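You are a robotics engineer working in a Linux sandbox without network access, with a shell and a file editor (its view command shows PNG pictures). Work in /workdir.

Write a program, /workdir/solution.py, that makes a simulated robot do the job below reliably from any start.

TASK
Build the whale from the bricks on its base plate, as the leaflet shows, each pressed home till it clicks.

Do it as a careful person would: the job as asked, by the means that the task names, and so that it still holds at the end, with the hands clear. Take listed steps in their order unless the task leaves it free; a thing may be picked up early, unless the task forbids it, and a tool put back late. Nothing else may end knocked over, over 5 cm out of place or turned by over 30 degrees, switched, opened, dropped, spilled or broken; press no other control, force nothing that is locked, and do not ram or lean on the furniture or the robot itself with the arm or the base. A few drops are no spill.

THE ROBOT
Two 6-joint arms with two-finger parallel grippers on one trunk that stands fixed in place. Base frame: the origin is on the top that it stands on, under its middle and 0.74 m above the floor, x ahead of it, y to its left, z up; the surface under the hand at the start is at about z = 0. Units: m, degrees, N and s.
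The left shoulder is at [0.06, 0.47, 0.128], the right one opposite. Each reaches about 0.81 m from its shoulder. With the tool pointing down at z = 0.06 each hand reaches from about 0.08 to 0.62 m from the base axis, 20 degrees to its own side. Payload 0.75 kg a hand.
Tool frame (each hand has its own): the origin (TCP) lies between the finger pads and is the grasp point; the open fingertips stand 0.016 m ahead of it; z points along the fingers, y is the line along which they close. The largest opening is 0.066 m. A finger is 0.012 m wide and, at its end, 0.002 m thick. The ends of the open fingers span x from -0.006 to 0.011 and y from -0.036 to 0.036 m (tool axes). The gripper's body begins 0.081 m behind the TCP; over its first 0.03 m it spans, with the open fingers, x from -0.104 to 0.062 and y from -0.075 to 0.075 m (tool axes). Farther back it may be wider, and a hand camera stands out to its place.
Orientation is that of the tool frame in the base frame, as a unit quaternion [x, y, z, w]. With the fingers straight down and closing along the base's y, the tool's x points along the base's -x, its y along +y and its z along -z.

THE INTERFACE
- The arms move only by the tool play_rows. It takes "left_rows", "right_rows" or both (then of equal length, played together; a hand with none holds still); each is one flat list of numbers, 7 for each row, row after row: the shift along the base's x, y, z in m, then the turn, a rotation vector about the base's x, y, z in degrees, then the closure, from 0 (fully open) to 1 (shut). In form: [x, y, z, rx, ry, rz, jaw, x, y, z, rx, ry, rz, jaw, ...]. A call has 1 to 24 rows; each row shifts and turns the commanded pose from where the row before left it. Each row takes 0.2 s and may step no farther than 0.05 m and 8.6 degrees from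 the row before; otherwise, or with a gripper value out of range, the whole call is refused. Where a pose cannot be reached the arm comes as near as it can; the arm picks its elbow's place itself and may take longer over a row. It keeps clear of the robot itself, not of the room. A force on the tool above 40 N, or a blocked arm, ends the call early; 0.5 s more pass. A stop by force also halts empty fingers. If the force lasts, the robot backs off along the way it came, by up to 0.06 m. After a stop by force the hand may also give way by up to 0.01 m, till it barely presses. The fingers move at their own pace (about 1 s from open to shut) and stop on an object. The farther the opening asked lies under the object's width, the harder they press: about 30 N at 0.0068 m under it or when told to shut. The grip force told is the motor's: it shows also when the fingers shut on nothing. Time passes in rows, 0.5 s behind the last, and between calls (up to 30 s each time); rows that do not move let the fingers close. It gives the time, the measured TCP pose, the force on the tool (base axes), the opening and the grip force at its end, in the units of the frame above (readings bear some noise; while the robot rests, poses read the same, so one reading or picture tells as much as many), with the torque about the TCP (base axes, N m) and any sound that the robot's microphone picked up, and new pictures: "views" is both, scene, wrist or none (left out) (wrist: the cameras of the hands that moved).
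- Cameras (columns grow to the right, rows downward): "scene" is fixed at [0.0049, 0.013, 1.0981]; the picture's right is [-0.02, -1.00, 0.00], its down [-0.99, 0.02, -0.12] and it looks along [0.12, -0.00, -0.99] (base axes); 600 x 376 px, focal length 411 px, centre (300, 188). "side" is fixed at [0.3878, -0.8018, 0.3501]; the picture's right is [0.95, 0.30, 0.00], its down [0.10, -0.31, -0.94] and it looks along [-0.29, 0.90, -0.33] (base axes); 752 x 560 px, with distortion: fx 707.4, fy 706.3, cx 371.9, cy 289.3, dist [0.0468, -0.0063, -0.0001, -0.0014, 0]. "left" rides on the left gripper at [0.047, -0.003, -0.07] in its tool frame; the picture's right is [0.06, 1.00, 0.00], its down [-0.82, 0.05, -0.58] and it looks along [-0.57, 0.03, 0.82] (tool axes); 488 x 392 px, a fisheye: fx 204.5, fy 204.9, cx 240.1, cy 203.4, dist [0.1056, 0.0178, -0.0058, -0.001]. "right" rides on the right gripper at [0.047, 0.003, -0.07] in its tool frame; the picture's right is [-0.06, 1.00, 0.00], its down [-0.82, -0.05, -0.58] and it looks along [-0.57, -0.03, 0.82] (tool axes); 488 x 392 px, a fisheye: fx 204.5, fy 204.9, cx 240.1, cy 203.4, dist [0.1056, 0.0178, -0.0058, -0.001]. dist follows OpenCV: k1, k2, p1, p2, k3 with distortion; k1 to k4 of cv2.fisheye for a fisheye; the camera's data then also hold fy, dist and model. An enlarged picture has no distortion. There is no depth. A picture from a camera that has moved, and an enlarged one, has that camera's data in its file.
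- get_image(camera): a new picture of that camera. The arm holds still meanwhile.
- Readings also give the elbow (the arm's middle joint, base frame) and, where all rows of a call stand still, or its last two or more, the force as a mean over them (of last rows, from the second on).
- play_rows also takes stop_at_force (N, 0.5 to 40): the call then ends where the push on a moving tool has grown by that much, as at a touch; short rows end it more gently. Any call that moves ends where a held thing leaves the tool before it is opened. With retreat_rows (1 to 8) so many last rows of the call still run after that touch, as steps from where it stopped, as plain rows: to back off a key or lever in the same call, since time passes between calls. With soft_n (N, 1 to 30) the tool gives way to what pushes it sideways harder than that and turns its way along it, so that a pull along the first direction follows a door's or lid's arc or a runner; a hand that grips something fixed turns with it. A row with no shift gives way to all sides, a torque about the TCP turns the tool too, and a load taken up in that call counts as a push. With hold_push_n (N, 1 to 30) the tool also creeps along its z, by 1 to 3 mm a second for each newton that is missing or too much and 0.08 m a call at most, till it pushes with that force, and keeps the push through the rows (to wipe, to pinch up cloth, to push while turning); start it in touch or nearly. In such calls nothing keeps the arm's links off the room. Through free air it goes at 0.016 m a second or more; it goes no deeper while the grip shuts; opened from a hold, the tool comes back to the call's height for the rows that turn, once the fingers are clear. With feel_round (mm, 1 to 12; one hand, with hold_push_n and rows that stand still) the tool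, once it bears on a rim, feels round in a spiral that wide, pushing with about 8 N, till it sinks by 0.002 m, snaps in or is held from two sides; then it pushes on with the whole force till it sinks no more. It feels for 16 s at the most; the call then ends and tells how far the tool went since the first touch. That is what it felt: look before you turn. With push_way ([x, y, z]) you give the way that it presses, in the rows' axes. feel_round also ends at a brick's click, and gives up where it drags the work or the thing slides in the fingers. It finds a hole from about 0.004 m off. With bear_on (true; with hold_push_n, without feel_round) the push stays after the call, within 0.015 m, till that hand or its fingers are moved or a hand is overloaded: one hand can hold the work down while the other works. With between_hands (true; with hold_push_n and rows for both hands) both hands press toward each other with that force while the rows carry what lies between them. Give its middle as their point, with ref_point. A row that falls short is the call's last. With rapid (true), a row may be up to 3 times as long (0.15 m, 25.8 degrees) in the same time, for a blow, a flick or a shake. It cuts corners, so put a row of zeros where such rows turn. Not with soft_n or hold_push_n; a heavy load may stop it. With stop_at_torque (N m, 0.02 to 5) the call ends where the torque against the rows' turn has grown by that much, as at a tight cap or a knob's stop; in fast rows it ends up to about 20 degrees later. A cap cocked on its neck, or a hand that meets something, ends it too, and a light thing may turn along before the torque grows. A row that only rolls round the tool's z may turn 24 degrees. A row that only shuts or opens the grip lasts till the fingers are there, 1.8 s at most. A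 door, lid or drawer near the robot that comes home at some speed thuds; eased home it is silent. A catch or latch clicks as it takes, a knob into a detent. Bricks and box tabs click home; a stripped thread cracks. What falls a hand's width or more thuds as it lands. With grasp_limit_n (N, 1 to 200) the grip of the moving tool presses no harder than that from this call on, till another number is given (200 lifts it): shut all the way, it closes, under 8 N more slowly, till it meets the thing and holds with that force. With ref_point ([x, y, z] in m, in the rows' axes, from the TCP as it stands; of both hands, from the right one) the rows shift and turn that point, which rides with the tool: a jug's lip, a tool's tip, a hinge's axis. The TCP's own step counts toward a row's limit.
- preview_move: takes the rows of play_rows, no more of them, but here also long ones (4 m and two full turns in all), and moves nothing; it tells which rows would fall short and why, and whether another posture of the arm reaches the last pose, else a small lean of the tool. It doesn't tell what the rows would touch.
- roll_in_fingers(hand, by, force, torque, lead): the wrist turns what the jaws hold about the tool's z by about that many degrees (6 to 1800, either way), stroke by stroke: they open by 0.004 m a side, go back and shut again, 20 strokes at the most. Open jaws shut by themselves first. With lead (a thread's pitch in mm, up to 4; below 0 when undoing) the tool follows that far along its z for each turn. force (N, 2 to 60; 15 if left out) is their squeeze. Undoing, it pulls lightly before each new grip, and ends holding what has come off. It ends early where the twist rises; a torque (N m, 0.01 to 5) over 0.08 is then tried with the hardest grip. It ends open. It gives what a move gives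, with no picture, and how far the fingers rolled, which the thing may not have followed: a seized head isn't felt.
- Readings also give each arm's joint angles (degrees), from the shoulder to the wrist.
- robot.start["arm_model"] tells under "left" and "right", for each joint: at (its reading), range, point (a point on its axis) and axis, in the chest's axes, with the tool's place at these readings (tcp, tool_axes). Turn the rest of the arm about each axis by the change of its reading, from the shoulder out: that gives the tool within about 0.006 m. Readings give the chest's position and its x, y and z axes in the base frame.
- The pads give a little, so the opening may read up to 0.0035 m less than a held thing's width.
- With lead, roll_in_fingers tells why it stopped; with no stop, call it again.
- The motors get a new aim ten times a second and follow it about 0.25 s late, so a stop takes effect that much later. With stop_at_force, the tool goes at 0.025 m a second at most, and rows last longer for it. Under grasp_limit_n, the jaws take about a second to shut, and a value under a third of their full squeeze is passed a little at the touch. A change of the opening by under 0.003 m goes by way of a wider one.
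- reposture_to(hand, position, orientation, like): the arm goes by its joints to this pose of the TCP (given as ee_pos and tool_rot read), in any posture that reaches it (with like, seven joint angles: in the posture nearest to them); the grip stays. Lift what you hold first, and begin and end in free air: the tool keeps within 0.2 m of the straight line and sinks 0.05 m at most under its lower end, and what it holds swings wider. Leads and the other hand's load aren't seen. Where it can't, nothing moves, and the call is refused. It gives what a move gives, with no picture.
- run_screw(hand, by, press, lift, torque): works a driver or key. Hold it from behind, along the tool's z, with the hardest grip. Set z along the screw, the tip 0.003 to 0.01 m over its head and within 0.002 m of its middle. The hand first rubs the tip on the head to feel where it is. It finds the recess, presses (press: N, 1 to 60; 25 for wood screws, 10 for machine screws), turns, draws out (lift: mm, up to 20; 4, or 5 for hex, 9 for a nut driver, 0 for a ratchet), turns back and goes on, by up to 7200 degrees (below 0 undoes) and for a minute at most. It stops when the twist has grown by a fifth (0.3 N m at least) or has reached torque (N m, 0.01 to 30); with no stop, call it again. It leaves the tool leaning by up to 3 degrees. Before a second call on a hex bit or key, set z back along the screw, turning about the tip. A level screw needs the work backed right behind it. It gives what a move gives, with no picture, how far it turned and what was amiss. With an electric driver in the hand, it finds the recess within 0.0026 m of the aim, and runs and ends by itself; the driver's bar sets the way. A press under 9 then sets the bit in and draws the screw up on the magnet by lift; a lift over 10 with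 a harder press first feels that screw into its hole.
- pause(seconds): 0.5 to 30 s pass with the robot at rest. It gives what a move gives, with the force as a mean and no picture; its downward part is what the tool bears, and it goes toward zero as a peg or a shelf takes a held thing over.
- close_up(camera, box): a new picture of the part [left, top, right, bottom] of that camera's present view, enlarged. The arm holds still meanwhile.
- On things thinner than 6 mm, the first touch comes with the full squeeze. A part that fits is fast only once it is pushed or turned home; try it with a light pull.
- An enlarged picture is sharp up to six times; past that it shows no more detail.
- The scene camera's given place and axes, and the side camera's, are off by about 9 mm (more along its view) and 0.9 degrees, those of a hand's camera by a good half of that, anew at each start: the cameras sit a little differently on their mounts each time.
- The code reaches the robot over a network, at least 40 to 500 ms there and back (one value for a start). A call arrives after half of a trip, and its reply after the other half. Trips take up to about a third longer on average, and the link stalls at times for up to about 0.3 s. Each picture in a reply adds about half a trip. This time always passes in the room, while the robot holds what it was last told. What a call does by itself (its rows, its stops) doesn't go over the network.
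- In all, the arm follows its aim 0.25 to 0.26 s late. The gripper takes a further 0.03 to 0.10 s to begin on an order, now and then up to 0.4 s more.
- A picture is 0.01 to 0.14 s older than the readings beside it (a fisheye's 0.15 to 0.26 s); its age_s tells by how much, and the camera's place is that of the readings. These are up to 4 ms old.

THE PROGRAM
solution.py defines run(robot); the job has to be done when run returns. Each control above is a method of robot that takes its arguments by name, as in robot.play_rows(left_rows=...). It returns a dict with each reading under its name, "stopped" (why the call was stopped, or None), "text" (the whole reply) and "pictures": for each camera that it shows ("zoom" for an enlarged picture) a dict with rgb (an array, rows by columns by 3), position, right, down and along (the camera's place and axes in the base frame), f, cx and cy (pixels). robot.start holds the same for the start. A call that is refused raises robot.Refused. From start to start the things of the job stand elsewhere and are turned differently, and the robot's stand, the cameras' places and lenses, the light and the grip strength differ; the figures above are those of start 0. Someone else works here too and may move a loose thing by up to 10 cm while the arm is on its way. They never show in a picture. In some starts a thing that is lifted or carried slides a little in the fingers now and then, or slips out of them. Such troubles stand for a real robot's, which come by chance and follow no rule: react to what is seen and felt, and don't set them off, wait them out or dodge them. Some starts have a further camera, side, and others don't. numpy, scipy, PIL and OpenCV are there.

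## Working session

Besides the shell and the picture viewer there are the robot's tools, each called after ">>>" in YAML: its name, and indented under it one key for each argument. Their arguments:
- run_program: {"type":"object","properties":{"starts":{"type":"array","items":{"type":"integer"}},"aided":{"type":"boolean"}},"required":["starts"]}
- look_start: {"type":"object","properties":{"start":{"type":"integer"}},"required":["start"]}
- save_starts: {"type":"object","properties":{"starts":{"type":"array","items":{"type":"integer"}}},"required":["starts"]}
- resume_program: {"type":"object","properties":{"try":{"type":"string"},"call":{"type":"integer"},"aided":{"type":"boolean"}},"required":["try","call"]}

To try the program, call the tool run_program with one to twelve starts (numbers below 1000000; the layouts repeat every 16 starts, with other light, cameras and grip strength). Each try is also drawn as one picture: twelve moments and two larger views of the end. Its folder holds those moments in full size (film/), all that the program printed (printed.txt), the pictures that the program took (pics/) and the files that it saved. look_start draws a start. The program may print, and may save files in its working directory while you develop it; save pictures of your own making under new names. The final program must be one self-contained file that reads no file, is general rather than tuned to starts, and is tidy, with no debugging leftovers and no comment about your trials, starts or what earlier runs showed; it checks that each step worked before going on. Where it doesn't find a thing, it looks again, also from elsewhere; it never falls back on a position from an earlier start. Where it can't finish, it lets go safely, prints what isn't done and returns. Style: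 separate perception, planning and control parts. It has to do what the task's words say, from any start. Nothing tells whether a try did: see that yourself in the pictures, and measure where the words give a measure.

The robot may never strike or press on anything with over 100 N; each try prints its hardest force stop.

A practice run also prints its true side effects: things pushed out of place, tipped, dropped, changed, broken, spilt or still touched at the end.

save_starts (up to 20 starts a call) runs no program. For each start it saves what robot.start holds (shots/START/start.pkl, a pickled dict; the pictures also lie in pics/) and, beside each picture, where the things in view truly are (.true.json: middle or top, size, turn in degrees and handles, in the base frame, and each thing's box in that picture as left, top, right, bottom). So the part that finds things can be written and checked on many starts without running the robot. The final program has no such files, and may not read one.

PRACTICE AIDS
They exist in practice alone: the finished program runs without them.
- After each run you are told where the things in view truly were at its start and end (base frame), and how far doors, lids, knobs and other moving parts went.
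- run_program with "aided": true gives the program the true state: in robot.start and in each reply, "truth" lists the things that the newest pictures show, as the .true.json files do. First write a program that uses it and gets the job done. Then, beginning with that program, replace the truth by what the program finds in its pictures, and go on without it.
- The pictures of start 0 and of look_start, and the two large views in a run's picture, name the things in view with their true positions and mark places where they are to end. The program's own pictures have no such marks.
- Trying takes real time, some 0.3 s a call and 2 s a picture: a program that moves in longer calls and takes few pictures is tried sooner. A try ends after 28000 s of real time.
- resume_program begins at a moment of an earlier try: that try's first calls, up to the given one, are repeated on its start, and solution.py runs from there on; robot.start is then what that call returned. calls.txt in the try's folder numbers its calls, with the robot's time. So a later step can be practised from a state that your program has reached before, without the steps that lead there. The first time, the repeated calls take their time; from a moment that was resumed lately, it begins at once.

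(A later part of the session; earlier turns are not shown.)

>>> run_program:
  starts: [91,92,1,2,3,4,5,10,13,14,16,22]

```text
start 91: the program ran to its end; ended at 808 s after 390 calls; force stops 0; side effects: none; picture: runs/031_start91/film.png
truly, at the start (base frame, m): light green base plate middle [0.373, -0.017, 0.013], turned 81.0 degrees; white two-by-four brick middle [0.227, 0.176, 0.02], turned -87.0 degrees; white two-by-three brick middle [0.085, 0.117, 0.012], turned -47.0 degrees; grey two-by-six building plate middle [0.15, -0.149, 0.005], turned 145.0 degrees; red two-by-two building plate middle [0.259, 0.089, 0.013], turned 172.0 degrees; blue two-by-four building plate middle [0.215, 0.495, 0.005], turned -110.0 degrees; blue two-by-four brick middle [0.142, -0.036, 0.012], turned -22.0 degrees; blue two-by-two sloped brick middle [0.428, 0.491, 0.012], turned 25.0 degrees; blue two-by-two brick middle [0.344, -0.333, 0.02], turned -139.0 degrees; grey two-by-four building plate middle [0.319, 0.368, 0.013], turned -105.0 degrees; blue two-by-two sloped brick middle [0.299, 0.269, 0.02], turned 97.0 degrees; light blue round brick middle [0.391, 0.147, 0.02], turned 121.0 degrees; white round plate middle [0.386, -0.24, 0.013], turned -52.0 degrees; building board middle [0.335, 0.02, 0.007], turned -90.0 degrees; whale leaflet middle [0.603, 0.027, 0.133], turned -87.0 degrees
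truly, at the end (base frame, m): 
mode B
Setback: the right arm was stopped: seeded drop
Setback: the right arm was stopped: seeded drop
blue 2x2 brick True 204
Setback: the right arm was stopped: seeded drop
Setback: the right arm was stopped: seeded drop
white round plate True 277
Setback: the left arm was stopped: seeded drop
Setback: the left arm was stopped: seeded drop
light blue round brick True 410
Setback: the left arm was stopped: seeded drop
Setback: the fingers can't get round the red 2x2 plate
Setback: the left arm was stopped: seeded drop
red 2x2 plate True 616
Setback: the right arm was stopped: seeded drop
Setback: the right arm was stopped: seeded drop
grey 2x6 plate True 722
Setback: the left arm was stopped: seeded drop
Setback: the left arm was stopped: seeded drop
blue sloped brick True 808

start 92: the program ran to its end; ended at 834 s after 339 calls; force stops 0; side effects: none; picture: runs/031_start92/film.png
truly, at the start (base frame, m): light green base plate middle [0.356, 0.009, 0.013], turned -84.0 degrees; white two-by-four brick middle [0.348, 0.184, 0.02], turned -51.0 degrees; white two-by-three brick middle [0.241, 0.358, 0.02], turned -108.0 degrees; grey two-by-six building plate middle [0.161, 0.004, 0.005], turned 74.0 degrees; red two-by-two building plate middle [0.128, 0.118, 0.005], turned 36.0 degrees; blue two-by-four building plate middle [0.26, 0.282, 0.013], turned -78.0 degrees; blue two-by-four brick middle [0.45, -0.11, 0.02], turned 77.0 degrees; blue two-by-two sloped brick middle [0.363, 0.428, 0.02], turned 69.0 degrees; blue two-by-two brick middle [0.425, -0.188, 0.02], turned 85.0 degrees; grey two-by-four building plate middle [0.07, 0.23, 0.005], turned 41.0 degrees; blue two-by-two sloped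 brick middle [0.153, 0.19, 0.012], turned -68.0 degrees; light blue round brick middle [0.417, 0.223, 0.02], turned 134.0 degrees; white round plate middle [0.213, -0.165, 0.015], turned 41.0 degrees; building board middle [0.342, 0.054, 0.007], turned -89.0 degrees; whale leaflet middle [0.612, 0.09, 0.133], turned -87.0 degrees
truly, at the end (base frame, m): light green base plate middle [0.356, 0.009, 0.013], turned -84.0 degrees; white two-by-four brick middle [0.347, 0.185, 0.02], turned -51.0 degrees; white two-by-three brick middle [0.241, 0.358, 0.02], turned -108.0 degrees; grey two-by-six building plate middle [0.161, 0.004, 0.005], turned 74.0 degrees; red two-by-two building plate middle [0.128, 0.118, 0.005], turned 35.0 degrees; blue two-by-four building plate middle [0.26, 0.282, 0.013], turned -78.0 degrees; blue two-by-four brick middle [0.45, -0.11, 0.02], turned 77.0 degrees; blue two-by-two sloped brick middle [0.281, 0.148, 0.02], turned 113.0 degrees; blue two-by-two brick middle [0.425, -0.188, 0.02], turned 85.0 degrees; grey two-by-four building plate middle [0.07, 0.23, 0.005], turned 41.0 degrees; blue two-by-two sloped brick middle [0.182, 0.118, 0.006], turned -105.0 degrees; light blue round brick middle [0.367, 0.139, 0.02], turned -93.0 degrees; white round plate middle [0.269, 0.105, 0.013], turned 30.0 degrees; building board middle [0.342, 0.054, 0.007], turned -89.0 degrees; whale leaflet middle [0.612, 0.09, 0.133], turned -87.0 degrees
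mode B
Setback: the base plate is not where it was
Setback: the right arm was stopped: seeded drop
Setback: the right arm was stopped: seeded drop
Setback: the white round plate is no longer where it was
white round plate True 330
Setback: the left arm was stopped: seeded drop
Setback: the left arm was stopped: seeded drop
blue sloped brick True 412
Setback: the left arm was stopped: seeded drop
Setback: the blue sloped brick is no longer where it was
Setback: the blue sloped brick is no longer where it was
Setback: the blue sloped brick is no longer where it was
Setback: the blue sloped brick is no longer where it was
Setback: the blue sloped brick is no longer where it was
blue sloped brick False 618
Setback: the left arm was stopped: seeded drop

start 1: the program ran to its end; ended at 726 s after 312 calls; force stops 0; side effects: none; picture: runs/031_start1/film.png
truly, at the start (base frame, m): light green base plate middle [0.318, -0.104, 0.013], turned -91.0 degrees; white two-by-four brick middle [0.108, 0.148, 0.012], turned 64.0 degrees; white two-by-three brick middle [0.382, 0.014, 0.02], turned 175.0 degrees; grey two-by-six building plate middle [0.245, -0.34, 0.013], turned -85.0 degrees; red two-by-two building plate middle [0.354, -0.247, 0.013], turned 113.0 degrees; blue two-by-four building plate middle [0.434, 0.115, 0.013], turned 111.0 degrees; blue two-by-four brick middle [0.423, -0.198, 0.02], turned 162.0 degrees; blue two-by-two sloped brick middle [0.321, 0.011, 0.02], turned 176.0 degrees; blue two-by-two brick middle [0.18, -0.046, 0.012], turned 81.0 degrees; grey two-by-four building plate middle [0.376, 0.25, 0.013], turned -5.0 degrees; blue two-by-two sloped brick middle [0.229, -0.204, 0.02], turned 103.0 degrees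; light blue round brick middle [0.147, 0.327, 0.012], turned -168.0 degrees; white round plate middle [0.121, -0.288, 0.005], turned -135.0 degrees; building board middle [0.335, -0.1, 0.007], turned -90.0 degrees; whale leaflet middle [0.598, -0.076, 0.133], turned -92.0 degrees
truly, at the end (base frame, m): light green base plate middle [0.318, -0.1, 0.013], turned -91.0 degrees; white two-by-four brick middle [0.319, -0.068, 0.026], turned 89.0 degrees; white two-by-three brick middle [0.318, -0.124, 0.026], turned 89.0 degrees; grey two-by-six building plate middle [0.318, -0.084, 0.039], turned 179.0 degrees; red two-by-two building plate middle [0.382, -0.131, 0.014], turned -8.0 degrees; blue two-by-four building plate middle [0.317, -0.132, 0.039], turned 89.0 degrees; blue two-by-four brick middle [0.423, -0.198, 0.02], turned 162.0 degrees; blue two-by-two sloped brick middle [0.321, 0.011, 0.02], turned 176.0 degrees; blue two-by-two brick middle [0.18, -0.046, 0.012], turned 81.0 degrees; grey two-by-four building plate middle [0.376, 0.25, 0.013], turned -5.0 degrees; blue two-by-two sloped brick middle [0.229, -0.204, 0.02], turned 103.0 degrees; light blue round brick middle [0.147, 0.327, 0.012], turned -168.0 degrees; white round plate middle [0.121, -0.288, 0.005], turned -135.0 degrees; building board middle [0.335, -0.1, 0.007], turned -90.0 degrees; whale leaflet middle [0.598, -0.076, 0.133], turned -92.0 degrees
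mode A
Setback: the left arm was stopped: seeded drop
Setback: the left arm was stopped: seeded drop
Setback: the right arm was stopped: seeded drop
Setback: the left arm was stopped: seeded drop
Setback: the right arm was stopped: seeded drop
Setback: the red 2x2 plate is no longer where it was
Setback: the red 2x2 plate is no longer where it was
Setback: the red 2x2 plate is no longer where it was
Setback: the red 2x2 plate is no longer where it was
Setback: the red 2x2 plate is no longer where it was
Setback: the red 2x2 plate is no longer where it was
Setback: the red 2x2 plate is no longer where it was
clock 725.7

start 2: the program ran to its end; ended at 799 s after 471 calls; force stops 0; side effects: none; picture: runs/031_start2/film.png
truly, at the start (base frame, m): light green base plate middle [0.304, 0.008, 0.013], turned 174.0 degrees; white two-by-four brick middle [0.121, 0.157, 0.012], turned 130.0 degrees; white two-by-three brick middle [0.358, 0.122, 0.02], turned 169.0 degrees; grey two-by-six building plate middle [0.14, -0.087, 0.005], turned -146.0 degrees; red two-by-two building plate middle [0.18, 0.003, 0.005], turned -161.0 degrees; blue two-by-four building plate middle [0.364, 0.479, 0.005], turned 8.0 degrees; blue two-by-four brick middle [0.092, -0.245, 0.012], turned -120.0 degrees; blue two-by-two sloped brick middle [0.169, 0.373, 0.012], turned -115.0 degrees; blue two-by-two brick middle [0.317, -0.313, 0.02], turned 30.0 degrees; grey two-by-four building plate middle [0.268, 0.155, 0.013], turned -155.0 degrees; blue two-by-two sloped brick middle [0.405, 0.371, 0.02], turned -152.0 degrees; light blue round brick middle [0.414, 0.186, 0.02], turned -172.0 degrees; white round plate middle [0.405, -0.291, 0.013], turned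 135.0 degrees; building board middle [0.335, 0.02, 0.007], turned -90.0 degrees; whale leaflet middle [0.599, 0.012, 0.133], turned -92.0 degrees
truly, at the end (base frame, m): light green base plate middle [0.307, 0.005, 0.013], turned 174.0 degrees; white two-by-four brick middle [0.275, 0.009, 0.026], turned 174.0 degrees; white two-by-three brick middle [0.331, 0.003, 0.026], turned 174.0 degrees; grey two-by-six building plate middle [0.291, 0.007, 0.039], turned -96.0 degrees; red two-by-two building plate middle [0.259, 0.011, 0.039], turned -6.0 degrees; blue two-by-four building plate middle [0.339, 0.002, 0.039], turned -6.0 degrees; blue two-by-four brick middle [0.275, 0.009, 0.052], turned 174.0 degrees; blue two-by-two sloped brick middle [0.323, 0.004, 0.052], turned -6.0 degrees; blue two-by-two brick middle [0.355, 0.0, 0.052], turned 174.0 degrees; grey two-by-four building plate middle [0.355, 0.0, 0.064], turned 84.0 degrees; blue two-by-two sloped brick middle [0.259, 0.01, 0.071], turned 174.0 degrees; light blue round brick middle [0.291, 0.007, 0.071], turned -96.0 degrees; white round plate middle [0.291, 0.007, 0.084], turned 84.0 degrees; building board middle [0.335, 0.02, 0.007], turned -90.0 degrees; whale leaflet middle [0.599, 0.012, 0.133], turned -92.0 degrees
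mode A
Setback: the left arm was stopped: seeded drop
Setback: the left arm was stopped: seeded drop
Setback: the right arm was stopped: seeded drop
Setback: the left arm was stopped: seeded drop
Setback: the left arm was stopped: seeded drop
Setback: the right arm was stopped: seeded drop
Setback: the left arm was stopped: seeded drop
Setback: the right arm was stopped: seeded drop
Setback: the left arm was stopped: seeded drop
Setback: the left arm was stopped: seeded drop
Setback: the left arm was stopped: seeded drop
Setback: the right arm was stopped: seeded drop
clock 799.3

start 3: the program ran to its end; ended at 314 s after 96 calls; force stops 0; side effects: none; picture: runs/031_start3/film.png
truly, at the start (base frame, m): light green base plate middle [0.281, 0.034, 0.013], turned 165.0 degrees; white two-by-four brick middle [0.331, 0.247, 0.02], turned -128.0 degrees; white two-by-three brick middle [0.217, 0.252, 0.02], turned -81.0 degrees; grey two-by-six building plate middle [0.192, -0.204, 0.013], turned -83.0 degrees; red two-by-two building plate middle [0.202, -0.107, 0.013], turned -108.0 degrees; blue two-by-four building plate middle [0.275, 0.167, 0.013], turned -26.0 degrees; blue two-by-four brick middle [0.302, -0.084, 0.02], turned -81.0 degrees; blue two-by-two sloped brick middle [0.393, 0.339, 0.02], turned 162.0 degrees; blue two-by-two brick middle [0.342, 0.147, 0.02], turned 3.0 degrees; grey two-by-four building plate middle [-0.005, 0.174, 0.005], turned 119.0 degrees; blue two-by-two sloped brick middle [0.223, 0.535, 0.012], turned -113.0 degrees; light blue round brick middle [0.193, 0.188, 0.02], turned -98.0 degrees; white round plate middle [0.365, -0.23, 0.013], turned -63.0 degrees; building board middle [0.285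, 0.07, 0.007], turned -90.0 degrees; whale leaflet middle [0.546, 0.051, 0.133], turned -91.0 degrees
truly, at the end (base frame, m): light green base plate middle [0.281, 0.034, 0.013], turned 165.0 degrees; white two-by-four brick middle [0.317, 0.18, 0.029], turned -96.0 degrees; white two-by-three brick middle [0.217, 0.252, 0.02], turned -81.0 degrees; grey two-by-six building plate middle [0.192, -0.204, 0.013], turned -83.0 degrees; red two-by-two building plate middle [0.202, -0.107, 0.013], turned -108.0 degrees; blue two-by-four building plate middle [0.275, 0.167, 0.013], turned -26.0 degrees; blue two-by-four brick middle [0.302, -0.084, 0.02], turned -81.0 degrees; blue two-by-two sloped brick middle [0.393, 0.339, 0.02], turned 162.0 degrees; blue two-by-two brick middle [0.344, 0.146, 0.02], turned 3.0 degrees; grey two-by-four building plate middle [-0.005, 0.174, 0.005], turned 119.0 degrees; blue two-by-two sloped brick middle [0.223, 0.535, 0.012], turned -113.0 degrees; light blue round brick middle [0.193, 0.188, 0.02], turned -98.0 degrees; white round plate middle [0.365, -0.23, 0.013], turned -63.0 degrees; building board middle [0.285, 0.07, 0.007], turned -90.0 degrees; whale leaflet middle [0.546, 0.051, 0.133], turned -91.0 degrees
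mode A
Setback: the left arm was stopped: seeded drop
Setback: the fingers can't get round the white 2x4 brick
Setback: the fingers can't get round the white 2x4 brick
Setback: the fingers can't get round the white 2x4 brick
Setback: the fingers can't get round the white 2x4 brick
Setback: the fingers can't get round the white 2x4 brick
Setback: the white 2x4 brick is no longer where it was
Setback: the fingers can't get round the white 2x4 brick
clock 313.8

start 4: the program ran to its end; ended at 622 s after 232 calls; force stops 0; side effects: none; picture: runs/031_start4/film.png
truly, at the start (base frame, m): light green base plate middle [0.228, -0.015, 0.013], turned 100.0 degrees; white two-by-four brick middle [0.329, 0.316, 0.02], turned -124.0 degrees; white two-by-three brick middle [0.229, 0.295, 0.02], turned -163.0 degrees; grey two-by-six building plate middle [0.364, 0.001, 0.013], turned 100.0 degrees; red two-by-two building plate middle [0.223, -0.335, 0.013], turned -36.0 degrees; blue two-by-four building plate middle [0.012, 0.188, 0.005], turned 126.0 degrees; blue two-by-four brick middle [0.274, -0.185, 0.02], turned -120.0 degrees; blue two-by-two sloped brick middle [0.268, 0.496, 0.012], turned -74.0 degrees; blue two-by-two brick middle [0.199, -0.14, 0.02], turned -24.0 degrees; grey two-by-four building plate middle [0.382, 0.163, 0.013], turned 123.0 degrees; blue two-by-two sloped brick middle [0.109, 0.084, 0.012], turned 69.0 degrees; light blue round brick middle [0.291, 0.114, 0.02], turned 33.0 degrees; white round plate middle [0.106, -0.079, 0.005], turned 54.0 degrees; building board middle [0.289, 0.003, 0.007], turned -90.0 degrees; whale leaflet middle [0.54, 0.043, 0.133], turned -90.0 degrees
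truly, at the end (base frame, m): light green base plate middle [0.228, -0.019, 0.013], turned 100.0 degrees; white two-by-four brick middle [0.222, 0.013, 0.026], turned 100.0 degrees; white two-by-three brick middle [0.232, -0.042, 0.026], turned 101.0 degrees; grey two-by-six building plate middle [0.225, -0.003, 0.039], turned -170.0 degrees; red two-by-two building plate middle [0.223, -0.335, 0.013], turned -36.0 degrees; blue two-by-four building plate middle [0.132, 0.066, 0.015], turned 80.0 degrees; blue two-by-four brick middle [0.274, -0.185, 0.02], turned -120.0 degrees; blue two-by-two sloped brick middle [0.268, 0.496, 0.012], turned -74.0 degrees; blue two-by-two brick middle [0.199, -0.14, 0.02], turned -24.0 degrees; grey two-by-four building plate middle [0.382, 0.163, 0.013], turned 123.0 degrees; blue two-by-two sloped brick middle [0.108, 0.084, 0.012], turned 69.0 degrees; light blue round brick middle [0.291, 0.114, 0.02], turned 33.0 degrees; white round plate middle [0.106, -0.079, 0.005], turned 54.0 degrees; building board middle [0.289, 0.003, 0.007], turned -90.0 degrees; whale leaflet middle [0.54, 0.043, 0.133], turned -90.0 degrees
mode A
Setback: the left arm was stopped: seeded drop
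Setback: the left arm was stopped: seeded drop
Setback: the left arm was stopped: seeded drop
Setback: the left arm was stopped: seeded drop
Setback: the fingers can't get round the blue 2x4 plate
Setback: the fingers can't get round the blue 2x4 plate
Setback: the fingers can't get round the blue 2x4 plate
Setback: the fingers can't get round the blue 2x4 plate
Setback: the fingers can't get round the blue 2x4 plate
Setback: the blue 2x4 plate is no longer where it was
Setback: the fingers can't get round the blue 2x4 plate
clock 620.8

start 5: the program ran to its end; ended at 808 s after 374 calls; force stops 0; side effects: none; picture: runs/031_start5/film.png
truly, at the start (base frame, m): light green base plate middle [0.374, -0.121, 0.013], turned 57.0 degrees; white two-by-four brick middle [0.394, 0.16, 0.02], turned -1.0 degrees; white two-by-three brick middle [0.36, 0.279, 0.02], turned -117.0 degrees; grey two-by-six building plate middle [0.162, -0.348, 0.005], turned -118.0 degrees; red two-by-two building plate middle [0.136, 0.002, 0.005], turned 106.0 degrees; blue two-by-four building plate middle [0.247, 0.067, 0.013], turned -2.0 degrees; blue two-by-four brick middle [0.353, -0.399, 0.02], turned 159.0 degrees; blue two-by-two sloped brick middle [0.164, 0.189, 0.012], turned 52.0 degrees; blue two-by-two brick middle [0.092, -0.181, 0.012], turned 95.0 degrees; grey two-by-four building plate middle [0.235, 0.396, 0.005], turned 166.0 degrees; blue two-by-two sloped brick middle [0.26, 0.136, 0.02], turned 10.0 degrees; light blue round brick middle [0.33, 0.048, 0.02], turned -90.0 degrees; white round plate middle [0.283, -0.333, 0.013], turned -141.0 degrees
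truly, at the end (base frame, m): light green base plate middle [0.374, -0.121, 0.013], turned 57.0 degrees; white two-by-four brick middle [0.137, -0.02, 0.012], turned -89.0 degrees; white two-by-three brick middle [0.36, 0.279, 0.02], turned -117.0 degrees; grey two-by-six building plate middle [0.162, -0.348, 0.005], turned -118.0 degrees; red two-by-two building plate middle [0.256, -0.1, 0.013], turned 151.0 degrees; blue two-by-four building plate middle [0.247, 0.067, 0.013], turned -2.0 degrees; blue two-by-four brick middle [0.353, -0.399, 0.02], turned 159.0 degrees; blue two-by-two sloped brick middle [0.28, 0.006, 0.02], turned 122.0 degrees; blue two-by-two brick middle [0.257, -0.186, 0.02], turned 61.0 degrees; grey two-by-four building plate middle [0.235, 0.396, 0.005], turned 166.0 degrees; blue two-by-two sloped brick middle [0.131, 0.05, 0.012], turned -67.0 degrees; light blue round brick middle [0.152, -0.115, 0.016], turned 57.0 degrees; white round plate middle [0.292, -0.052, 0.013], turned -119.0 degrees; building board middle [0.335, -0.08, 0.007], turned -90.0 degrees; whale leaflet middle [0.614, -0.084, 0.133], turned -89.0 degrees
mode B
Setback: the right arm was stopped: seeded drop
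white round plate True 142
Setback: the left arm was stopped: seeded drop
Setback: the left arm was stopped: seeded drop
blue sloped brick True 268
Setback: the right arm was stopped: seeded drop
Setback: the right arm was stopped: seeded drop
red 2x2 plate True 351
Setback: the left arm was stopped: seeded drop
Setback: the right arm was stopped: seeded drop
blue sloped brick True 495
Setback: the right arm was stopped: seeded drop
Setback: the right arm was stopped: seeded drop
blue 2x2 brick True 570
Setback: the left arm was stopped: seeded drop
Setback: the right arm was stopped: seeded drop
white 2x4 brick True 670
Setback: the left arm was stopped: seeded drop
Setback: the light blue round brick is no longer where it was

start 10: the program ran to its end; ended at 810 s after 375 calls; force stops 0; side effects: none; picture: runs/031_start10/film.png
truly, at the start (base frame, m): light green base plate middle [0.327, 0.107, 0.013], turned -174.0 degrees; white two-by-four brick middle [0.242, 0.02, 0.02], turned -178.0 degrees; white two-by-three brick middle [0.252, 0.466, 0.012], turned -42.0 degrees; grey two-by-six building plate middle [0.272, -0.063, 0.013], turned 3.0 degrees; red two-by-two building plate middle [0.351, -0.045, 0.013], turned -95.0 degrees; blue two-by-four building plate middle [0.357, 0.207, 0.013], turned -28.0 degrees; blue two-by-four brick middle [0.423, -0.266, 0.02], turned 5.0 degrees; blue two-by-two sloped brick middle [0.26, 0.306, 0.02], turned 105.0 degrees; blue two-by-two brick middle [0.353, -0.149, 0.02], turned -123.0 degrees; grey two-by-four building plate middle [0.419, 0.356, 0.013], turned -44.0 degrees; blue two-by-two sloped brick middle [0.385, 0.459, 0.012], turned 149.0 degrees; light blue round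 brick middle [0.108, 0.129, 0.012], turned 54.0 degrees; white round plate middle [0.304, -0.292, 0.013], turned -1.0 degrees; building board middle [0.339, 0.003, 0.007], turned -91.0 degrees; whale leaflet middle [0.605, 0.018, 0.133], turned -89.0 degrees
truly, at the end (base frame, m): light green base plate middle [0.327, 0.107, 0.013], turned -174.0 degrees; white two-by-four brick middle [0.242, 0.02, 0.02], turned -178.0 degrees; white two-by-three brick middle [0.252, 0.466, 0.012], turned -42.0 degrees; grey two-by-six building plate middle [0.271, -0.065, 0.013], turned 2.0 degrees; red two-by-two building plate middle [0.324, 0.013, 0.013], turned -62.0 degrees; blue two-by-four building plate middle [0.357, 0.207, 0.013], turned -28.0 degrees; blue two-by-four brick middle [0.423, -0.266, 0.02], turned 5.0 degrees; blue two-by-two sloped brick middle [0.288, 0.175, 0.02], turned 160.0 degrees; blue two-by-two brick middle [0.12, -0.058, 0.012], turned -92.0 degrees; grey two-by-four building plate middle [0.419, 0.356, 0.013], turned -44.0 degrees; blue two-by-two sloped brick middle [0.386, 0.288, 0.02], turned 148.0 degrees; light blue round brick middle [0.234, 0.118, 0.026], turned 103.0 degrees; white round plate middle [0.304, -0.292, 0.013], turned -1.0 degrees
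mode B
Setback: the left arm was stopped: seeded drop
Setback: the blue sloped brick is no longer where it was
Setback: the left arm was stopped: seeded drop
blue sloped brick True 201
Setback: the left arm was stopped: seeded drop
Setback: the blue sloped brick is no longer where it was
Setback: the blue sloped brick is no longer where it was
Setback: the left arm was stopped: seeded drop
blue sloped brick True 353
Setback: the right arm was stopped: seeded drop
Setback: the right arm was stopped: seeded drop
blue 2x2 brick True 462
Setback: the right arm was stopped: seeded drop
Setback: the fingers missed the red 2x2 plate
Setback: the fingers missed the red 2x2 plate
Setback: the left arm was stopped: seeded drop
red 2x2 plate True 656
Setback: the left arm was stopped: seeded drop
Setback: the left arm was stopped: seeded drop
Setback: the light blue round brick is no longer where it was

start 13: the program ran to its end; ended at 820 s after 400 calls; force stops 0; side effects: none; picture: runs/031_start13/film.png
truly, at the start (base frame, m): light green base plate middle [0.326, -0.146, 0.013], turned 87.0 degrees; white two-by-four brick middle [0.09, 0.16, 0.012], turned 74.0 degrees; white two-by-three brick middle [0.318, 0.274, 0.02], turned -151.0 degrees; grey two-by-six building plate middle [0.124, -0.235, 0.005], turned 104.0 degrees; red two-by-two building plate middle [0.387, -0.349, 0.013], turned -89.0 degrees; blue two-by-four building plate middle [0.383, 0.41, 0.005], turned -109.0 degrees; blue two-by-four brick middle [0.308, -0.41, 0.02], turned -138.0 degrees; blue two-by-two sloped brick middle [0.261, 0.379, 0.012], turned 46.0 degrees; blue two-by-two brick middle [0.228, -0.038, 0.02], turned -88.0 degrees; grey two-by-four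 building plate middle [0.393, -0.016, 0.013], turned 64.0 degrees; blue two-by-two sloped brick middle [0.306, 0.215, 0.02], turned -100.0 degrees; light blue round brick middle [0.261, 0.136, 0.02], turned 32.0 degrees; white round plate middle [0.231, -0.435, 0.013], turned 79.0 degrees; building board middle [0.335, -0.08, 0.007], turned -90.0 degrees; whale leaflet middle [0.599, -0.09, 0.133], turned -91.0 degrees
truly, at the end (base frame, m): light green base plate middle [0.326, -0.146, 0.013], turned 87.0 degrees; white two-by-four brick middle [0.09, 0.16, 0.012], turned 74.0 degrees; white two-by-three brick middle [0.381, 0.266, 0.02], turned -152.0 degrees; grey two-by-six building plate middle [0.124, -0.235, 0.005], turned 104.0 degrees; red two-by-two building plate middle [0.351, -0.3, 0.013], turned 31.0 degrees; blue two-by-four building plate middle [0.381, 0.409, 0.005], turned -109.0 degrees; blue two-by-four brick middle [0.308, -0.41, 0.02], turned -138.0 degrees; blue two-by-two sloped brick middle [0.232, 0.4, 0.006], turned 47.0 degrees; blue two-by-two brick middle [0.398, -0.264, 0.02], turned -149.0 degrees; grey two-by-four building plate middle [0.393, -0.016, 0.013], turned 64.0 degrees; blue two-by-two sloped brick middle [0.142, 0.032, 0.012], turned -89.0 degrees; light blue round brick middle [0.131, -0.02, 0.012], turned -47.0 degrees; white round plate middle [0.311, -0.025, 0.013], turned 151.0 degrees; building board middle [0.335, -0.08, 0.007], turned -90.0 degrees
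mode B
Setback: the left arm was stopped: seeded drop
Setback: the left arm was stopped: seeded drop
blue sloped brick True 183
Setback: the right arm was stopped: seeded drop
Setback: the right arm was stopped: seeded drop
white round plate True 250
Setback: the right arm was stopped: seeded drop
Setback: the right arm was stopped: seeded drop
blue 2x2 brick True 311
Setback: the right arm was stopped: seeded drop
Setback: the right arm was stopped: seeded drop
red 2x2 plate True 401
Setback: the left arm was stopped: seeded drop
Setback: the light blue round brick is no longer where it was
Setback: the light blue round brick is no longer where it was
Setback: the light blue round brick is no longer where it was
Setback: the light blue round brick is no longer where it was
Setback: the light blue round brick is no longer where it was
light blue round brick False 632
Setback: the left arm was stopped: seeded drop
Setback: the fingers missed the blue sloped brick
Setback: the fingers don't get down beside the blue sloped brick
Setback: the blue sloped brick is no longer where it was
Setback: the blue sloped brick is no longer where it was

start 14: the program ran to its end; ended at 904 s after 394 calls; force stops 0; side effects: none; picture: runs/031_start14/film.png
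truly, at the start (base frame, m): light green base plate middle [0.4, -0.047, 0.013], turned 94.0 degrees; white two-by-four brick middle [0.325, 0.157, 0.02], turned 8.0 degrees; white two-by-three brick middle [0.068, 0.148, 0.012], turned -121.0 degrees; grey two-by-six building plate middle [0.409, -0.246, 0.013], turned -113.0 degrees; red two-by-two building plate middle [0.351, -0.344, 0.013], turned -36.0 degrees; blue two-by-four building plate middle [0.432, 0.095, 0.013], turned 117.0 degrees; blue two-by-four brick middle [0.231, -0.243, 0.02], turned 105.0 degrees; blue two-by-two sloped brick middle [0.42, 0.183, 0.02], turned -69.0 degrees; blue two-by-two brick middle [0.169, 0.033, 0.012], turned 91.0 degrees; grey two-by-four building plate middle [0.144, 0.26, 0.005], turned 54.0 degrees; blue two-by-two sloped brick middle [0.243, -0.024, 0.02], turned 140.0 degrees; light blue round brick middle [0.329, 0.475, 0.012], turned 22.0 degrees; white round plate middle [0.312, -0.155, 0.013], turned 53.0 degrees; building board middle [0.335, 0.02, 0.007], turned -90.0 degrees; whale leaflet middle [0.606, 0.043, 0.133], turned -89.0 degrees
truly, at the end (base frame, m): light green base plate middle [0.387, -0.089, 0.013], turned 94.0 degrees; white two-by-four brick middle [0.39, -0.121, 0.026], turned -85.0 degrees; white two-by-three brick middle [0.386, -0.065, 0.026], turned -85.0 degrees; grey two-by-six building plate middle [0.389, -0.105, 0.039], turned -175.0 degrees; red two-by-two building plate middle [0.391, -0.137, 0.039], turned 5.0 degrees; blue two-by-four building plate middle [0.385, -0.057, 0.039], turned 95.0 degrees; blue two-by-four brick middle [0.39, -0.121, 0.052], turned 95.0 degrees; blue two-by-two sloped brick middle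 [0.42, 0.183, 0.02], turned -69.0 degrees; blue two-by-two brick middle [0.241, 0.008, 0.02], turned 92.0 degrees; grey two-by-four building plate middle [0.144, 0.26, 0.005], turned 54.0 degrees; blue two-by-two sloped brick middle [0.386, -0.073, 0.052], turned 95.0 degrees; light blue round brick middle [0.329, 0.475, 0.012], turned 22.0 degrees; white round plate middle [0.311, -0.155, 0.013], turned 51.0 degrees; building board middle [0.335, 0.02, 0.007], turned -90.0 degrees; whale leaflet middle [0.606, 0.043, 0.133], turned -89.0 degrees
mode A
Setback: the left arm was stopped: seeded drop
Setback: the left arm was stopped: seeded drop
Setback: the right arm was stopped: seeded drop
Setback: the left arm was stopped: seeded drop
Setback: the right arm was stopped: seeded drop
Setback: the right arm was stopped: seeded drop
Setback: the right arm was stopped: seeded drop
Setback: the right arm was stopped: seeded drop

start 16: the program ran to its end; ended at 915 s after 522 calls; force stops 0; side effects: none; picture: runs/031_start16/film.png
truly, at the start (base frame, m): light green base plate middle [0.243, 0.08, 0.013], turned -110.0 degrees; white two-by-four brick middle [0.048, 0.12, 0.012], turned -106.0 degrees; white two-by-three brick middle [0.362, 0.142, 0.02], turned 29.0 degrees; grey two-by-six building plate middle [0.086, -0.153, 0.005], turned -95.0 degrees; red two-by-two building plate middle [0.339, -0.309, 0.013], turned -118.0 degrees; blue two-by-four building plate middle [-0.009, 0.251, 0.005], turned -97.0 degrees; blue two-by-four brick middle [0.364, -0.056, 0.02], turned 171.0 degrees; blue two-by-two sloped brick middle [0.228, 0.469, 0.012], turned -90.0 degrees; blue two-by-two brick middle [0.184, -0.264, 0.02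], turned -57.0 degrees; grey two-by-four building plate middle [0.218, 0.29, 0.013], turned -92.0 degrees; blue two-by-two sloped brick middle [0.374, 0.296, 0.02], turned -88.0 degrees; light blue round brick middle [0.062, 0.198, 0.012], turned -91.0 degrees; white round plate middle [0.118, -0.012, 0.005], turned 130.0 degrees; building board middle [0.285, 0.02, 0.007], turned -90.0 degrees; whale leaflet middle [0.557, 0.017, 0.133], turned -89.0 degrees
truly, at the end (base frame, m): light green base plate middle [0.239, 0.08, 0.013], turned -109.0 degrees; white two-by-four brick middle [0.229, 0.05, 0.026], turned -109.0 degrees; white two-by-three brick middle [0.247, 0.103, 0.026], turned 71.0 degrees; grey two-by-six building plate middle [0.234, 0.065, 0.039], turned -19.0 degrees; red two-by-two building plate middle [0.224, 0.035, 0.039], turned -109.0 degrees; blue two-by-four building plate middle [0.25, 0.111, 0.039], turned -109.0 degrees; blue two-by-four brick middle [0.229, 0.05, 0.052], turned 71.0 degrees; blue two-by-two sloped brick middle [0.32, 0.326, 0.014], turned -28.0 degrees; blue two-by-two brick middle [0.255, 0.126, 0.052], turned -19.0 degrees; grey two-by-four building plate middle [0.232, 0.223, 0.013], turned -62.0 degrees; blue two-by-two sloped brick middle [0.244, 0.096, 0.052], turned 71.0 degrees; light blue round brick middle [0.063, 0.198, 0.012], turned -91.0 degrees; white round plate middle [0.118, -0.012, 0.005], turned 130.0 degrees; building board middle [0.285, 0.02, 0.007], turned -90.0 degrees; whale leaflet middle [0.557, 0.017, 0.133], turned -89.0 degrees
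mode A
Setback: the left arm was stopped: seeded drop
Setback: the left arm was stopped: seeded drop
Setback: the right arm was stopped: seeded drop
Setback: the left arm was stopped: seeded drop
Setback: the right arm was stopped: seeded drop
Setback: the right arm was stopped: seeded drop
Setback: the left arm was stopped: seeded drop
Setback: the blue sloped brick is no longer where it was
Setback: the blue sloped brick is no longer where it was
Setback: the right arm was stopped: seeded drop
Setback: the left arm was stopped: seeded drop
Setback: the grey 2x4 plate is no longer where it was
Setback: the grey 2x4 plate is no longer where it was

start 22: the program ran to its end; ended at 809 s after 454 calls; force stops 0; side effects: whale is still touched; picture: runs/031_start22/film.png
truly, at the start (base frame, m): light green base plate middle [0.3, -0.035, 0.013], turned -132.0 degrees; white two-by-four brick middle [0.391, 0.239, 0.02], turned 85.0 degrees; white two-by-three brick middle [0.333, 0.336, 0.02], turned 39.0 degrees; grey two-by-six building plate middle [0.325, -0.334, 0.013], turned -66.0 degrees; red two-by-two building plate middle [0.113, 0.018, 0.005], turned 35.0 degrees; blue two-by-four building plate middle [0.18, 0.051, 0.013], turned -91.0 degrees; blue two-by-four brick middle [0.179, -0.347, 0.02], turned -95.0 degrees; blue two-by-two sloped brick middle [0.254, 0.437, 0.012], turned 4.0 degrees; blue two-by-two brick middle [0.253, -0.196, 0.02], turned 25.0 degrees; grey two-by-four building plate middle [0.338, 0.156, 0.013], turned 61.0 degrees; blue two-by-two sloped brick middle [0.026, 0.232, 0.012], turned -47.0 degrees; light blue round brick middle [0.035, 0.075, 0.012], turned -90.0 degrees; white round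 plate middle [0.38, -0.211, 0.013], turned 83.0 degrees; building board middle [0.285, -0.03, 0.007], turned -90.0 degrees; whale leaflet middle [0.546, -0.033, 0.133], turned -92.0 degrees
truly, at the end (base frame, m): light green base plate middle [0.3, -0.035, 0.013], turned -132.0 degrees; white two-by-four brick middle [0.391, 0.239, 0.02], turned 85.0 degrees; white two-by-three brick middle [0.333, 0.336, 0.02], turned 39.0 degrees; grey two-by-six building plate middle [0.324, -0.333, 0.035], turned -66.0 degrees; red two-by-two building plate middle [0.227, -0.13, 0.013], turned 62.0 degrees; blue two-by-four building plate middle [0.18, 0.051, 0.013], turned -91.0 degrees; blue two-by-four brick middle [0.218, -0.265, 0.02], turned -120.0 degrees; blue two-by-two sloped brick middle [0.329, 0.259, 0.02], turned -36.0 degrees; blue two-by-two brick middle [0.217, -0.195, 0.02], turned -29.0 degrees; grey two-by-four building plate middle [0.338, 0.156, 0.013], turned 61.0 degrees; blue two-by-two sloped brick middle [0.099, -0.123, 0.012], turned -90.0 degrees; light blue round brick middle [0.36, -0.108, 0.02], turned -120.0 degrees; white round plate middle [0.325, -0.157, 0.013], turned 61.0 degrees; building board middle [0.285, -0.03, 0.007], turned -90.0 degrees; whale leaflet middle [0.546, -0.033, 0.133], turned -92.0 degrees
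mode B
Setback: the left arm was stopped: seeded drop
Setback: the left arm was stopped: seeded drop
blue sloped brick True 149
Setback: the right arm was stopped: seeded drop
Setback: the right arm was stopped: seeded drop
Setback: the fingers missed the red 2x2 plate
Setback: the fingers missed the red 2x2 plate
Setback: the fingers missed the red 2x2 plate
red 2x2 plate True 334
Setback: the left arm was stopped: seeded drop
Setback: the right arm was stopped: seeded drop
light blue round brick True 423
Setback: the left arm was stopped: seeded drop
Setback: the left arm was stopped: seeded drop
blue sloped brick True 534
Setback: the right arm was stopped: seeded drop
Setback: the right arm was stopped: seeded drop
white round plate True 596
Setback: the right arm was stopped: seeded drop
Setback: the right arm was stopped: seeded drop
blue 2x2 brick True 706
Setback: the right arm was stopped: seeded drop
Setback: the right arm was stopped: seeded drop
blue 2x4 brick True 794
```

```bash
cd /workdir && cat runs/031_*/log.txt | grep -c "DROP row"; cat vs.py; f() { awk -v a=$2 -v b=$3 '$1>=a && $1<=b' runs/031_start$1/log.txt | grep -v "follow\|lies\|  hop\|rim\|travel" | sed 's/np.float64//g' | cut -c1-150 | head -$4; echo; }; grep -n "DROP\|SETBACK" runs/031_start92/log.txt | tail -9 | cut -c1-100; f 92 425 520 24
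```

```text
103
from dev import *
import sys
# usage: vs.py size cols run:n,n,n run:n ...   (n negative -> no overlay)
size,cols=int(sys.argv[1]),int(sys.argv[2]);ims=[]
for a in sys.argv[3:]:
    r,ns=a.split(':');S=load_shots(r)
    ims+=[render(S[abs(int(n))],size,n[0]!='-') for n in ns.split(',')]
sheet(ims,cols)
276:  422 DROP row 3 of 17 [0.17 0.11 0.07]
277:  424 SETBACK the left arm was stopped: seeded drop
294:  460 SETBACK the blue sloped brick is no longer where it was
313:  506 SETBACK the blue sloped brick is no longer where it was
332:  544 SETBACK the blue sloped brick is no longer where it was
349:  583 SETBACK the blue sloped brick is no longer where it was
366:  618 SETBACK the blue sloped brick is no longer where it was
387:  640 DROP row 7 of 13 [0.36 0.04 0.07]
388:  643 SETBACK the left arm was stopped: seeded drop
  429   #51 scan
  429 scan [blue sloped brick 1.21 (181 116 -0.2 y74 t1.5), red 2x2 plate 1.60 (127 115 0.3 y36 t0.4), grey 2x6 plate 1.59 (160 3 0.7 y74 t1.2)]
  433   #52 scan
  433 scan [blue sloped brick 1.23 (181 116 -0.7 y74 t2.0), red 2x2 plate 1.66 (126 115 -0.4 y36 t0.1), grey 2x6 plate 1.58 (160 2 0.3 y74 t1.1)]
  433 stray 0.44 (185 118 15.1 y-163 t87.0) 8 [((0,), 0.38, 230), ((20,), 0.4, 241), ((40, 90), 0.44, 183), ((65,), 0.44, 183)]
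  460   #53 take
  460 take 0.26 (2.1 -3.2 -4.8 | -8.2 -1.4 3.5) [-0.34 -0.05  0.15 -0.04  1.14  1.62] leeway 169
  460 SETBACK the blue sloped brick is no longer where it was
  464   #54 scan
  464 scan [blue sloped brick 1.07 (188 120 -3.4 y-104 t1.3), white round plate 1.31 (269 107 10.5 y30 t0.5)]
  474   #55 scan
  474 scan [blue sloped brick 1.19 (175 120 -2.8 y77 t1.0), red 2x2 plate 1.43 (122 118 -0.7 y36 t1.0)]
  474 stray 0.42 (181 113 2.3 y-54 t71.9) 6 [((0,), 0.37, 241), ((20,), 0.39, 272), ((40, 90), 0.39, 225), ((65,), 0.42, 175)]
  506   #56 take
  506 take 0.13 (-2.3 9.5 11.2 | 9.2 7.3 -1.0) [-0.56 -0.17  0.28 -0.26  1.47 -2.37] leeway 392
  506 SETBACK the blue sloped brick is no longer where it was
  511   #57 scan
  511 scan [blue sloped brick 1.26 (186 116 0.1 y-107 t2.8), red 2x2 plate 1.56 (133 121 1.7 y34 t0.4), blue sloped brick 1.56 (294 150 6.1 y112 t0.9)
```

```bash
cd /workdir && for r in 1 3 4 13 16 5 10 22; do echo == $r; grep -B3 "SETBACK" runs/031_start$r/log.txt | grep -v "seeded\|DROP\|follow\|travel\|rim\|lies\|^--" | sed 's/np.float64//g' | grep -B2 SETBACK | grep -v "^--" | cut -c1-110 | head -9; done
```

```text
== 1
  525   #71 take
  525 take 0.26 (-7.4 -5.0 -12.8 | 6.2 -6.1 -1.7) [-1.41  0.34 -0.31  1.29  1.77  0.93] leeway 315
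  525 SETBACK the red 2x2 plate is no longer where it was
  552   #74 take
  552 take 0.22 (0.4 -1.1 -0.3 | -3.2 -4.5 8.3) [-1.41  0.34 -0.31  1.29  1.77  0.93] leeway 317
  552 SETBACK the red 2x2 plate is no longer where it was
  580   #77 take
  580 take 0.24 (-6.4 -5.3 -18.5 | 5.4 -10.3 1.5) [-1.41  0.34 -0.31  1.29  1.77  0.93] leeway 314
  580 SETBACK the red 2x2 plate is no longer where it was
== 3
  130 scan []
  130 stray 0.71 (331 180 23.1 y-95 t55.0) 6 [((0,), 0.4, 472), ((20,), 0.4, 472), ((40, 90), 0.71, 448)]
  130 SETBACK the fingers can't get round the white 2x4 brick
  163 scan []
  163 stray 0.55 (329 181 23.5 y-95 t62.2) 2 [((0,), 0.24, 473), ((20,), 0.32, 397), ((40, 90), 0.5, 397), ((6
  163 SETBACK the fingers can't get round the white 2x4 brick
  188 scan []
  188 stray 0.54 (330 179 23.0 y-95 t55.8) 6 [((0,), 0.34, 472), ((20,), 0.34, 472), ((40, 90), 0.54, 471)]
  188 SETBACK the fingers can't get round the white 2x4 brick
== 4
  417 calib 0.49 False (239 -17 8.0 y99 t0.0) [-0.98 -0.13  0.2   1.97 -1.81 -4.16]
  417 stray 0.43 (143 68 13.7 y79 t40.1) 15 [((0,), 0.35, 390), ((20,), 0.43, 432), ((40, 90), 0.43, 432), ((6
  417 SETBACK the fingers can't get round the blue 2x4 plate
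  464 scan [blue sloped brick 1.17 (112 81 -0.3 y69 t0.5)]
  464 stray 0.59 (133 64 11.0 y80 t43.0) 4 [((0,), 0.35, 482), ((20,), 0.59, 455)]
  464 SETBACK the fingers can't get round the blue 2x4 plate
  491 scan [blue sloped brick 0.89 (117 89 0.7 y78 t0.5)]
  491 stray 0.57 (130 88 -2.8 y67 t65.6) 2 [((0,), 0.28, 481), ((20,), 0.28, 481), ((40, 90), 0.5, 449), ((65,
  491 SETBACK the fingers can't get round the blue 2x4 plate
== 13
  456   #72 take
  456 take 0.20 (-4.3 2.4 -3.1 | -6.3 -7.1 -0.1) [-0.22  0.03 -0.05  0.87  0.3   1.11] leeway 228
  456 SETBACK the light blue round brick is no longer where it was
  471   #75 take
  471 take 0.42 (3.2 4.0 0.5 | 1.0 -0.6 9.7) [-0.22  0.03 -0.05  0.87  0.3   1.11] leeway 323
  471 SETBACK the light blue round brick is no longer where it was
  604   #87 take
  604 take 0.39 (-3.9 2.6 0.1 | 0.1 0.1 13.0) [-0.31  0.17 -0.18 -1.76  1.42 -4.06] leeway 308
  604 SETBACK the light blue round brick is no longer where it was
== 16
  538   #103 take
  538 take 0.28 (8.7 1.3 -17.8 | 2.8 4.5 9.1) [ 1.2   0.42  0.05 -3.51  1.45  0.7 ] leeway 121
  538 SETBACK the blue sloped brick is no longer where it was
  588   #110 take
  588 take 0.30 (2.2 -1.2 2.2 | -0.6 -1.5 -0.8) [ 1.2   0.42  0.05 -3.51  1.45  0.7 ] leeway 148
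  588 SETBACK the blue sloped brick is no longer where it was
  787   #141 take
  787 take 0.23 (-0.3 5.9 0.0 | -9.4 2.1 -4.1) [ 1.21  0.43  0.01 -3.46  1.48  0.61] leeway 211
  787 SETBACK the grey 2x4 plate is no longer where it was
== 5
  737   #89 take
  737 take 0.02 (-2.8 -0.7 -0.2 | 0.0 -0.1 0.7) [ 0.44  0.13 -0.   -1.69 -2.47  0.55] leeway 225
  737 SETBACK the light blue round brick is no longer where it was
== 10
  118   #13 take
  118 take 0.05 (-1.5 4.6 1.6 | -0.0 0.0 0.5) [-1.93 -0.47  0.1   4.68  0.28 -2.21] leeway 166
  118 SETBACK the blue sloped brick is no longer where it was
  256   #33 take
  256 take 0.25 (2.7 1.2 -5.9 | -1.7 -4.4 -3.4) [-1.92 -0.44  0.05  4.72  0.15 -1.98] leeway 260
  256 SETBACK the blue sloped brick is no longer where it was
  291   #36 take
  291 take 0.31 (-2.3 -2.7 -1.6 | -10.5 5.1 -0.9) [-1.92 -0.44  0.05  4.72  0.15 -1.98] leeway 267
  291 SETBACK the blue sloped brick is no longer where it was
== 22
  233 take 0.72 (-6.0 -1.4 2.7 | -12.8 -4.0 0.1) [ 0.47 -0.07  0.34 -2.62 -0.19  0.93] leeway 262
  236 grip 24.4 (1.0 -1.3 -0.1 | -0.2 -0.2 -0.1)
  236 SETBACK the fingers missed the red 2x2 plate
  267 grip 24.2 (0.6 -0.8 -0.1 | 0.4 0.5 -0.3)
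  267 SETBACK the fingers missed the red 2x2 plate
  292 take 0.72 (-5.2 -1.2 2.7 | -12.3 -3.9 0.3) [ 0.47 -0.07  0.34 -2.62 -0.19  0.93] leeway 263
  295 grip 24.2 (1.2 0.8 0.2 | 0.2 0.0 0.1)
  295 SETBACK the fingers missed the red 2x2 plate
```

```bash
cd /workdir && n() { grep -B$3 "$2" runs/031_start$1/log.txt | grep "#" | head -$4 | sed 's/.*#\([0-9]*\).*/\1/' | tr '\n' ','; }; n 3 "stray 0.71" 3 1; n 4 "stray 0.59" 3 1; n 22 "grip 24.4" 6 1;  n 13 "missed the blue" 8 1; n 91 "can't get round" 4 1; n 10 "missed the red" 8 1; echo; grep -h "stray [0-9]" runs/031_start1/log.txt | cut -c1-60 | head -3
```

```text
11,54,30,102,57,69,
  508 stray 0.52 (376 -127 23.9 y-81 t81.0) 16 [((0,), 0.05,
  535 stray 0.53 (378 -129 20.0 y-79 t79.0) 16 [((0,), 0.01,
  562 stray 0.46 (374 -127 26.5 y-80 t81.9) 16 [((0,), 0.4, 
```

```bash
cd /workdir && OMP_NUM_THREADS=1 python3 vs.py 330 4 031_start92:-52,-53 031_start1:-71 031_start3:-11 031_start4:-54 031_start13:-72,-102 031_start22:30 031_start91:-57 031_start10:-69 031_start16:-103,-141
```

```text
(no output)
```

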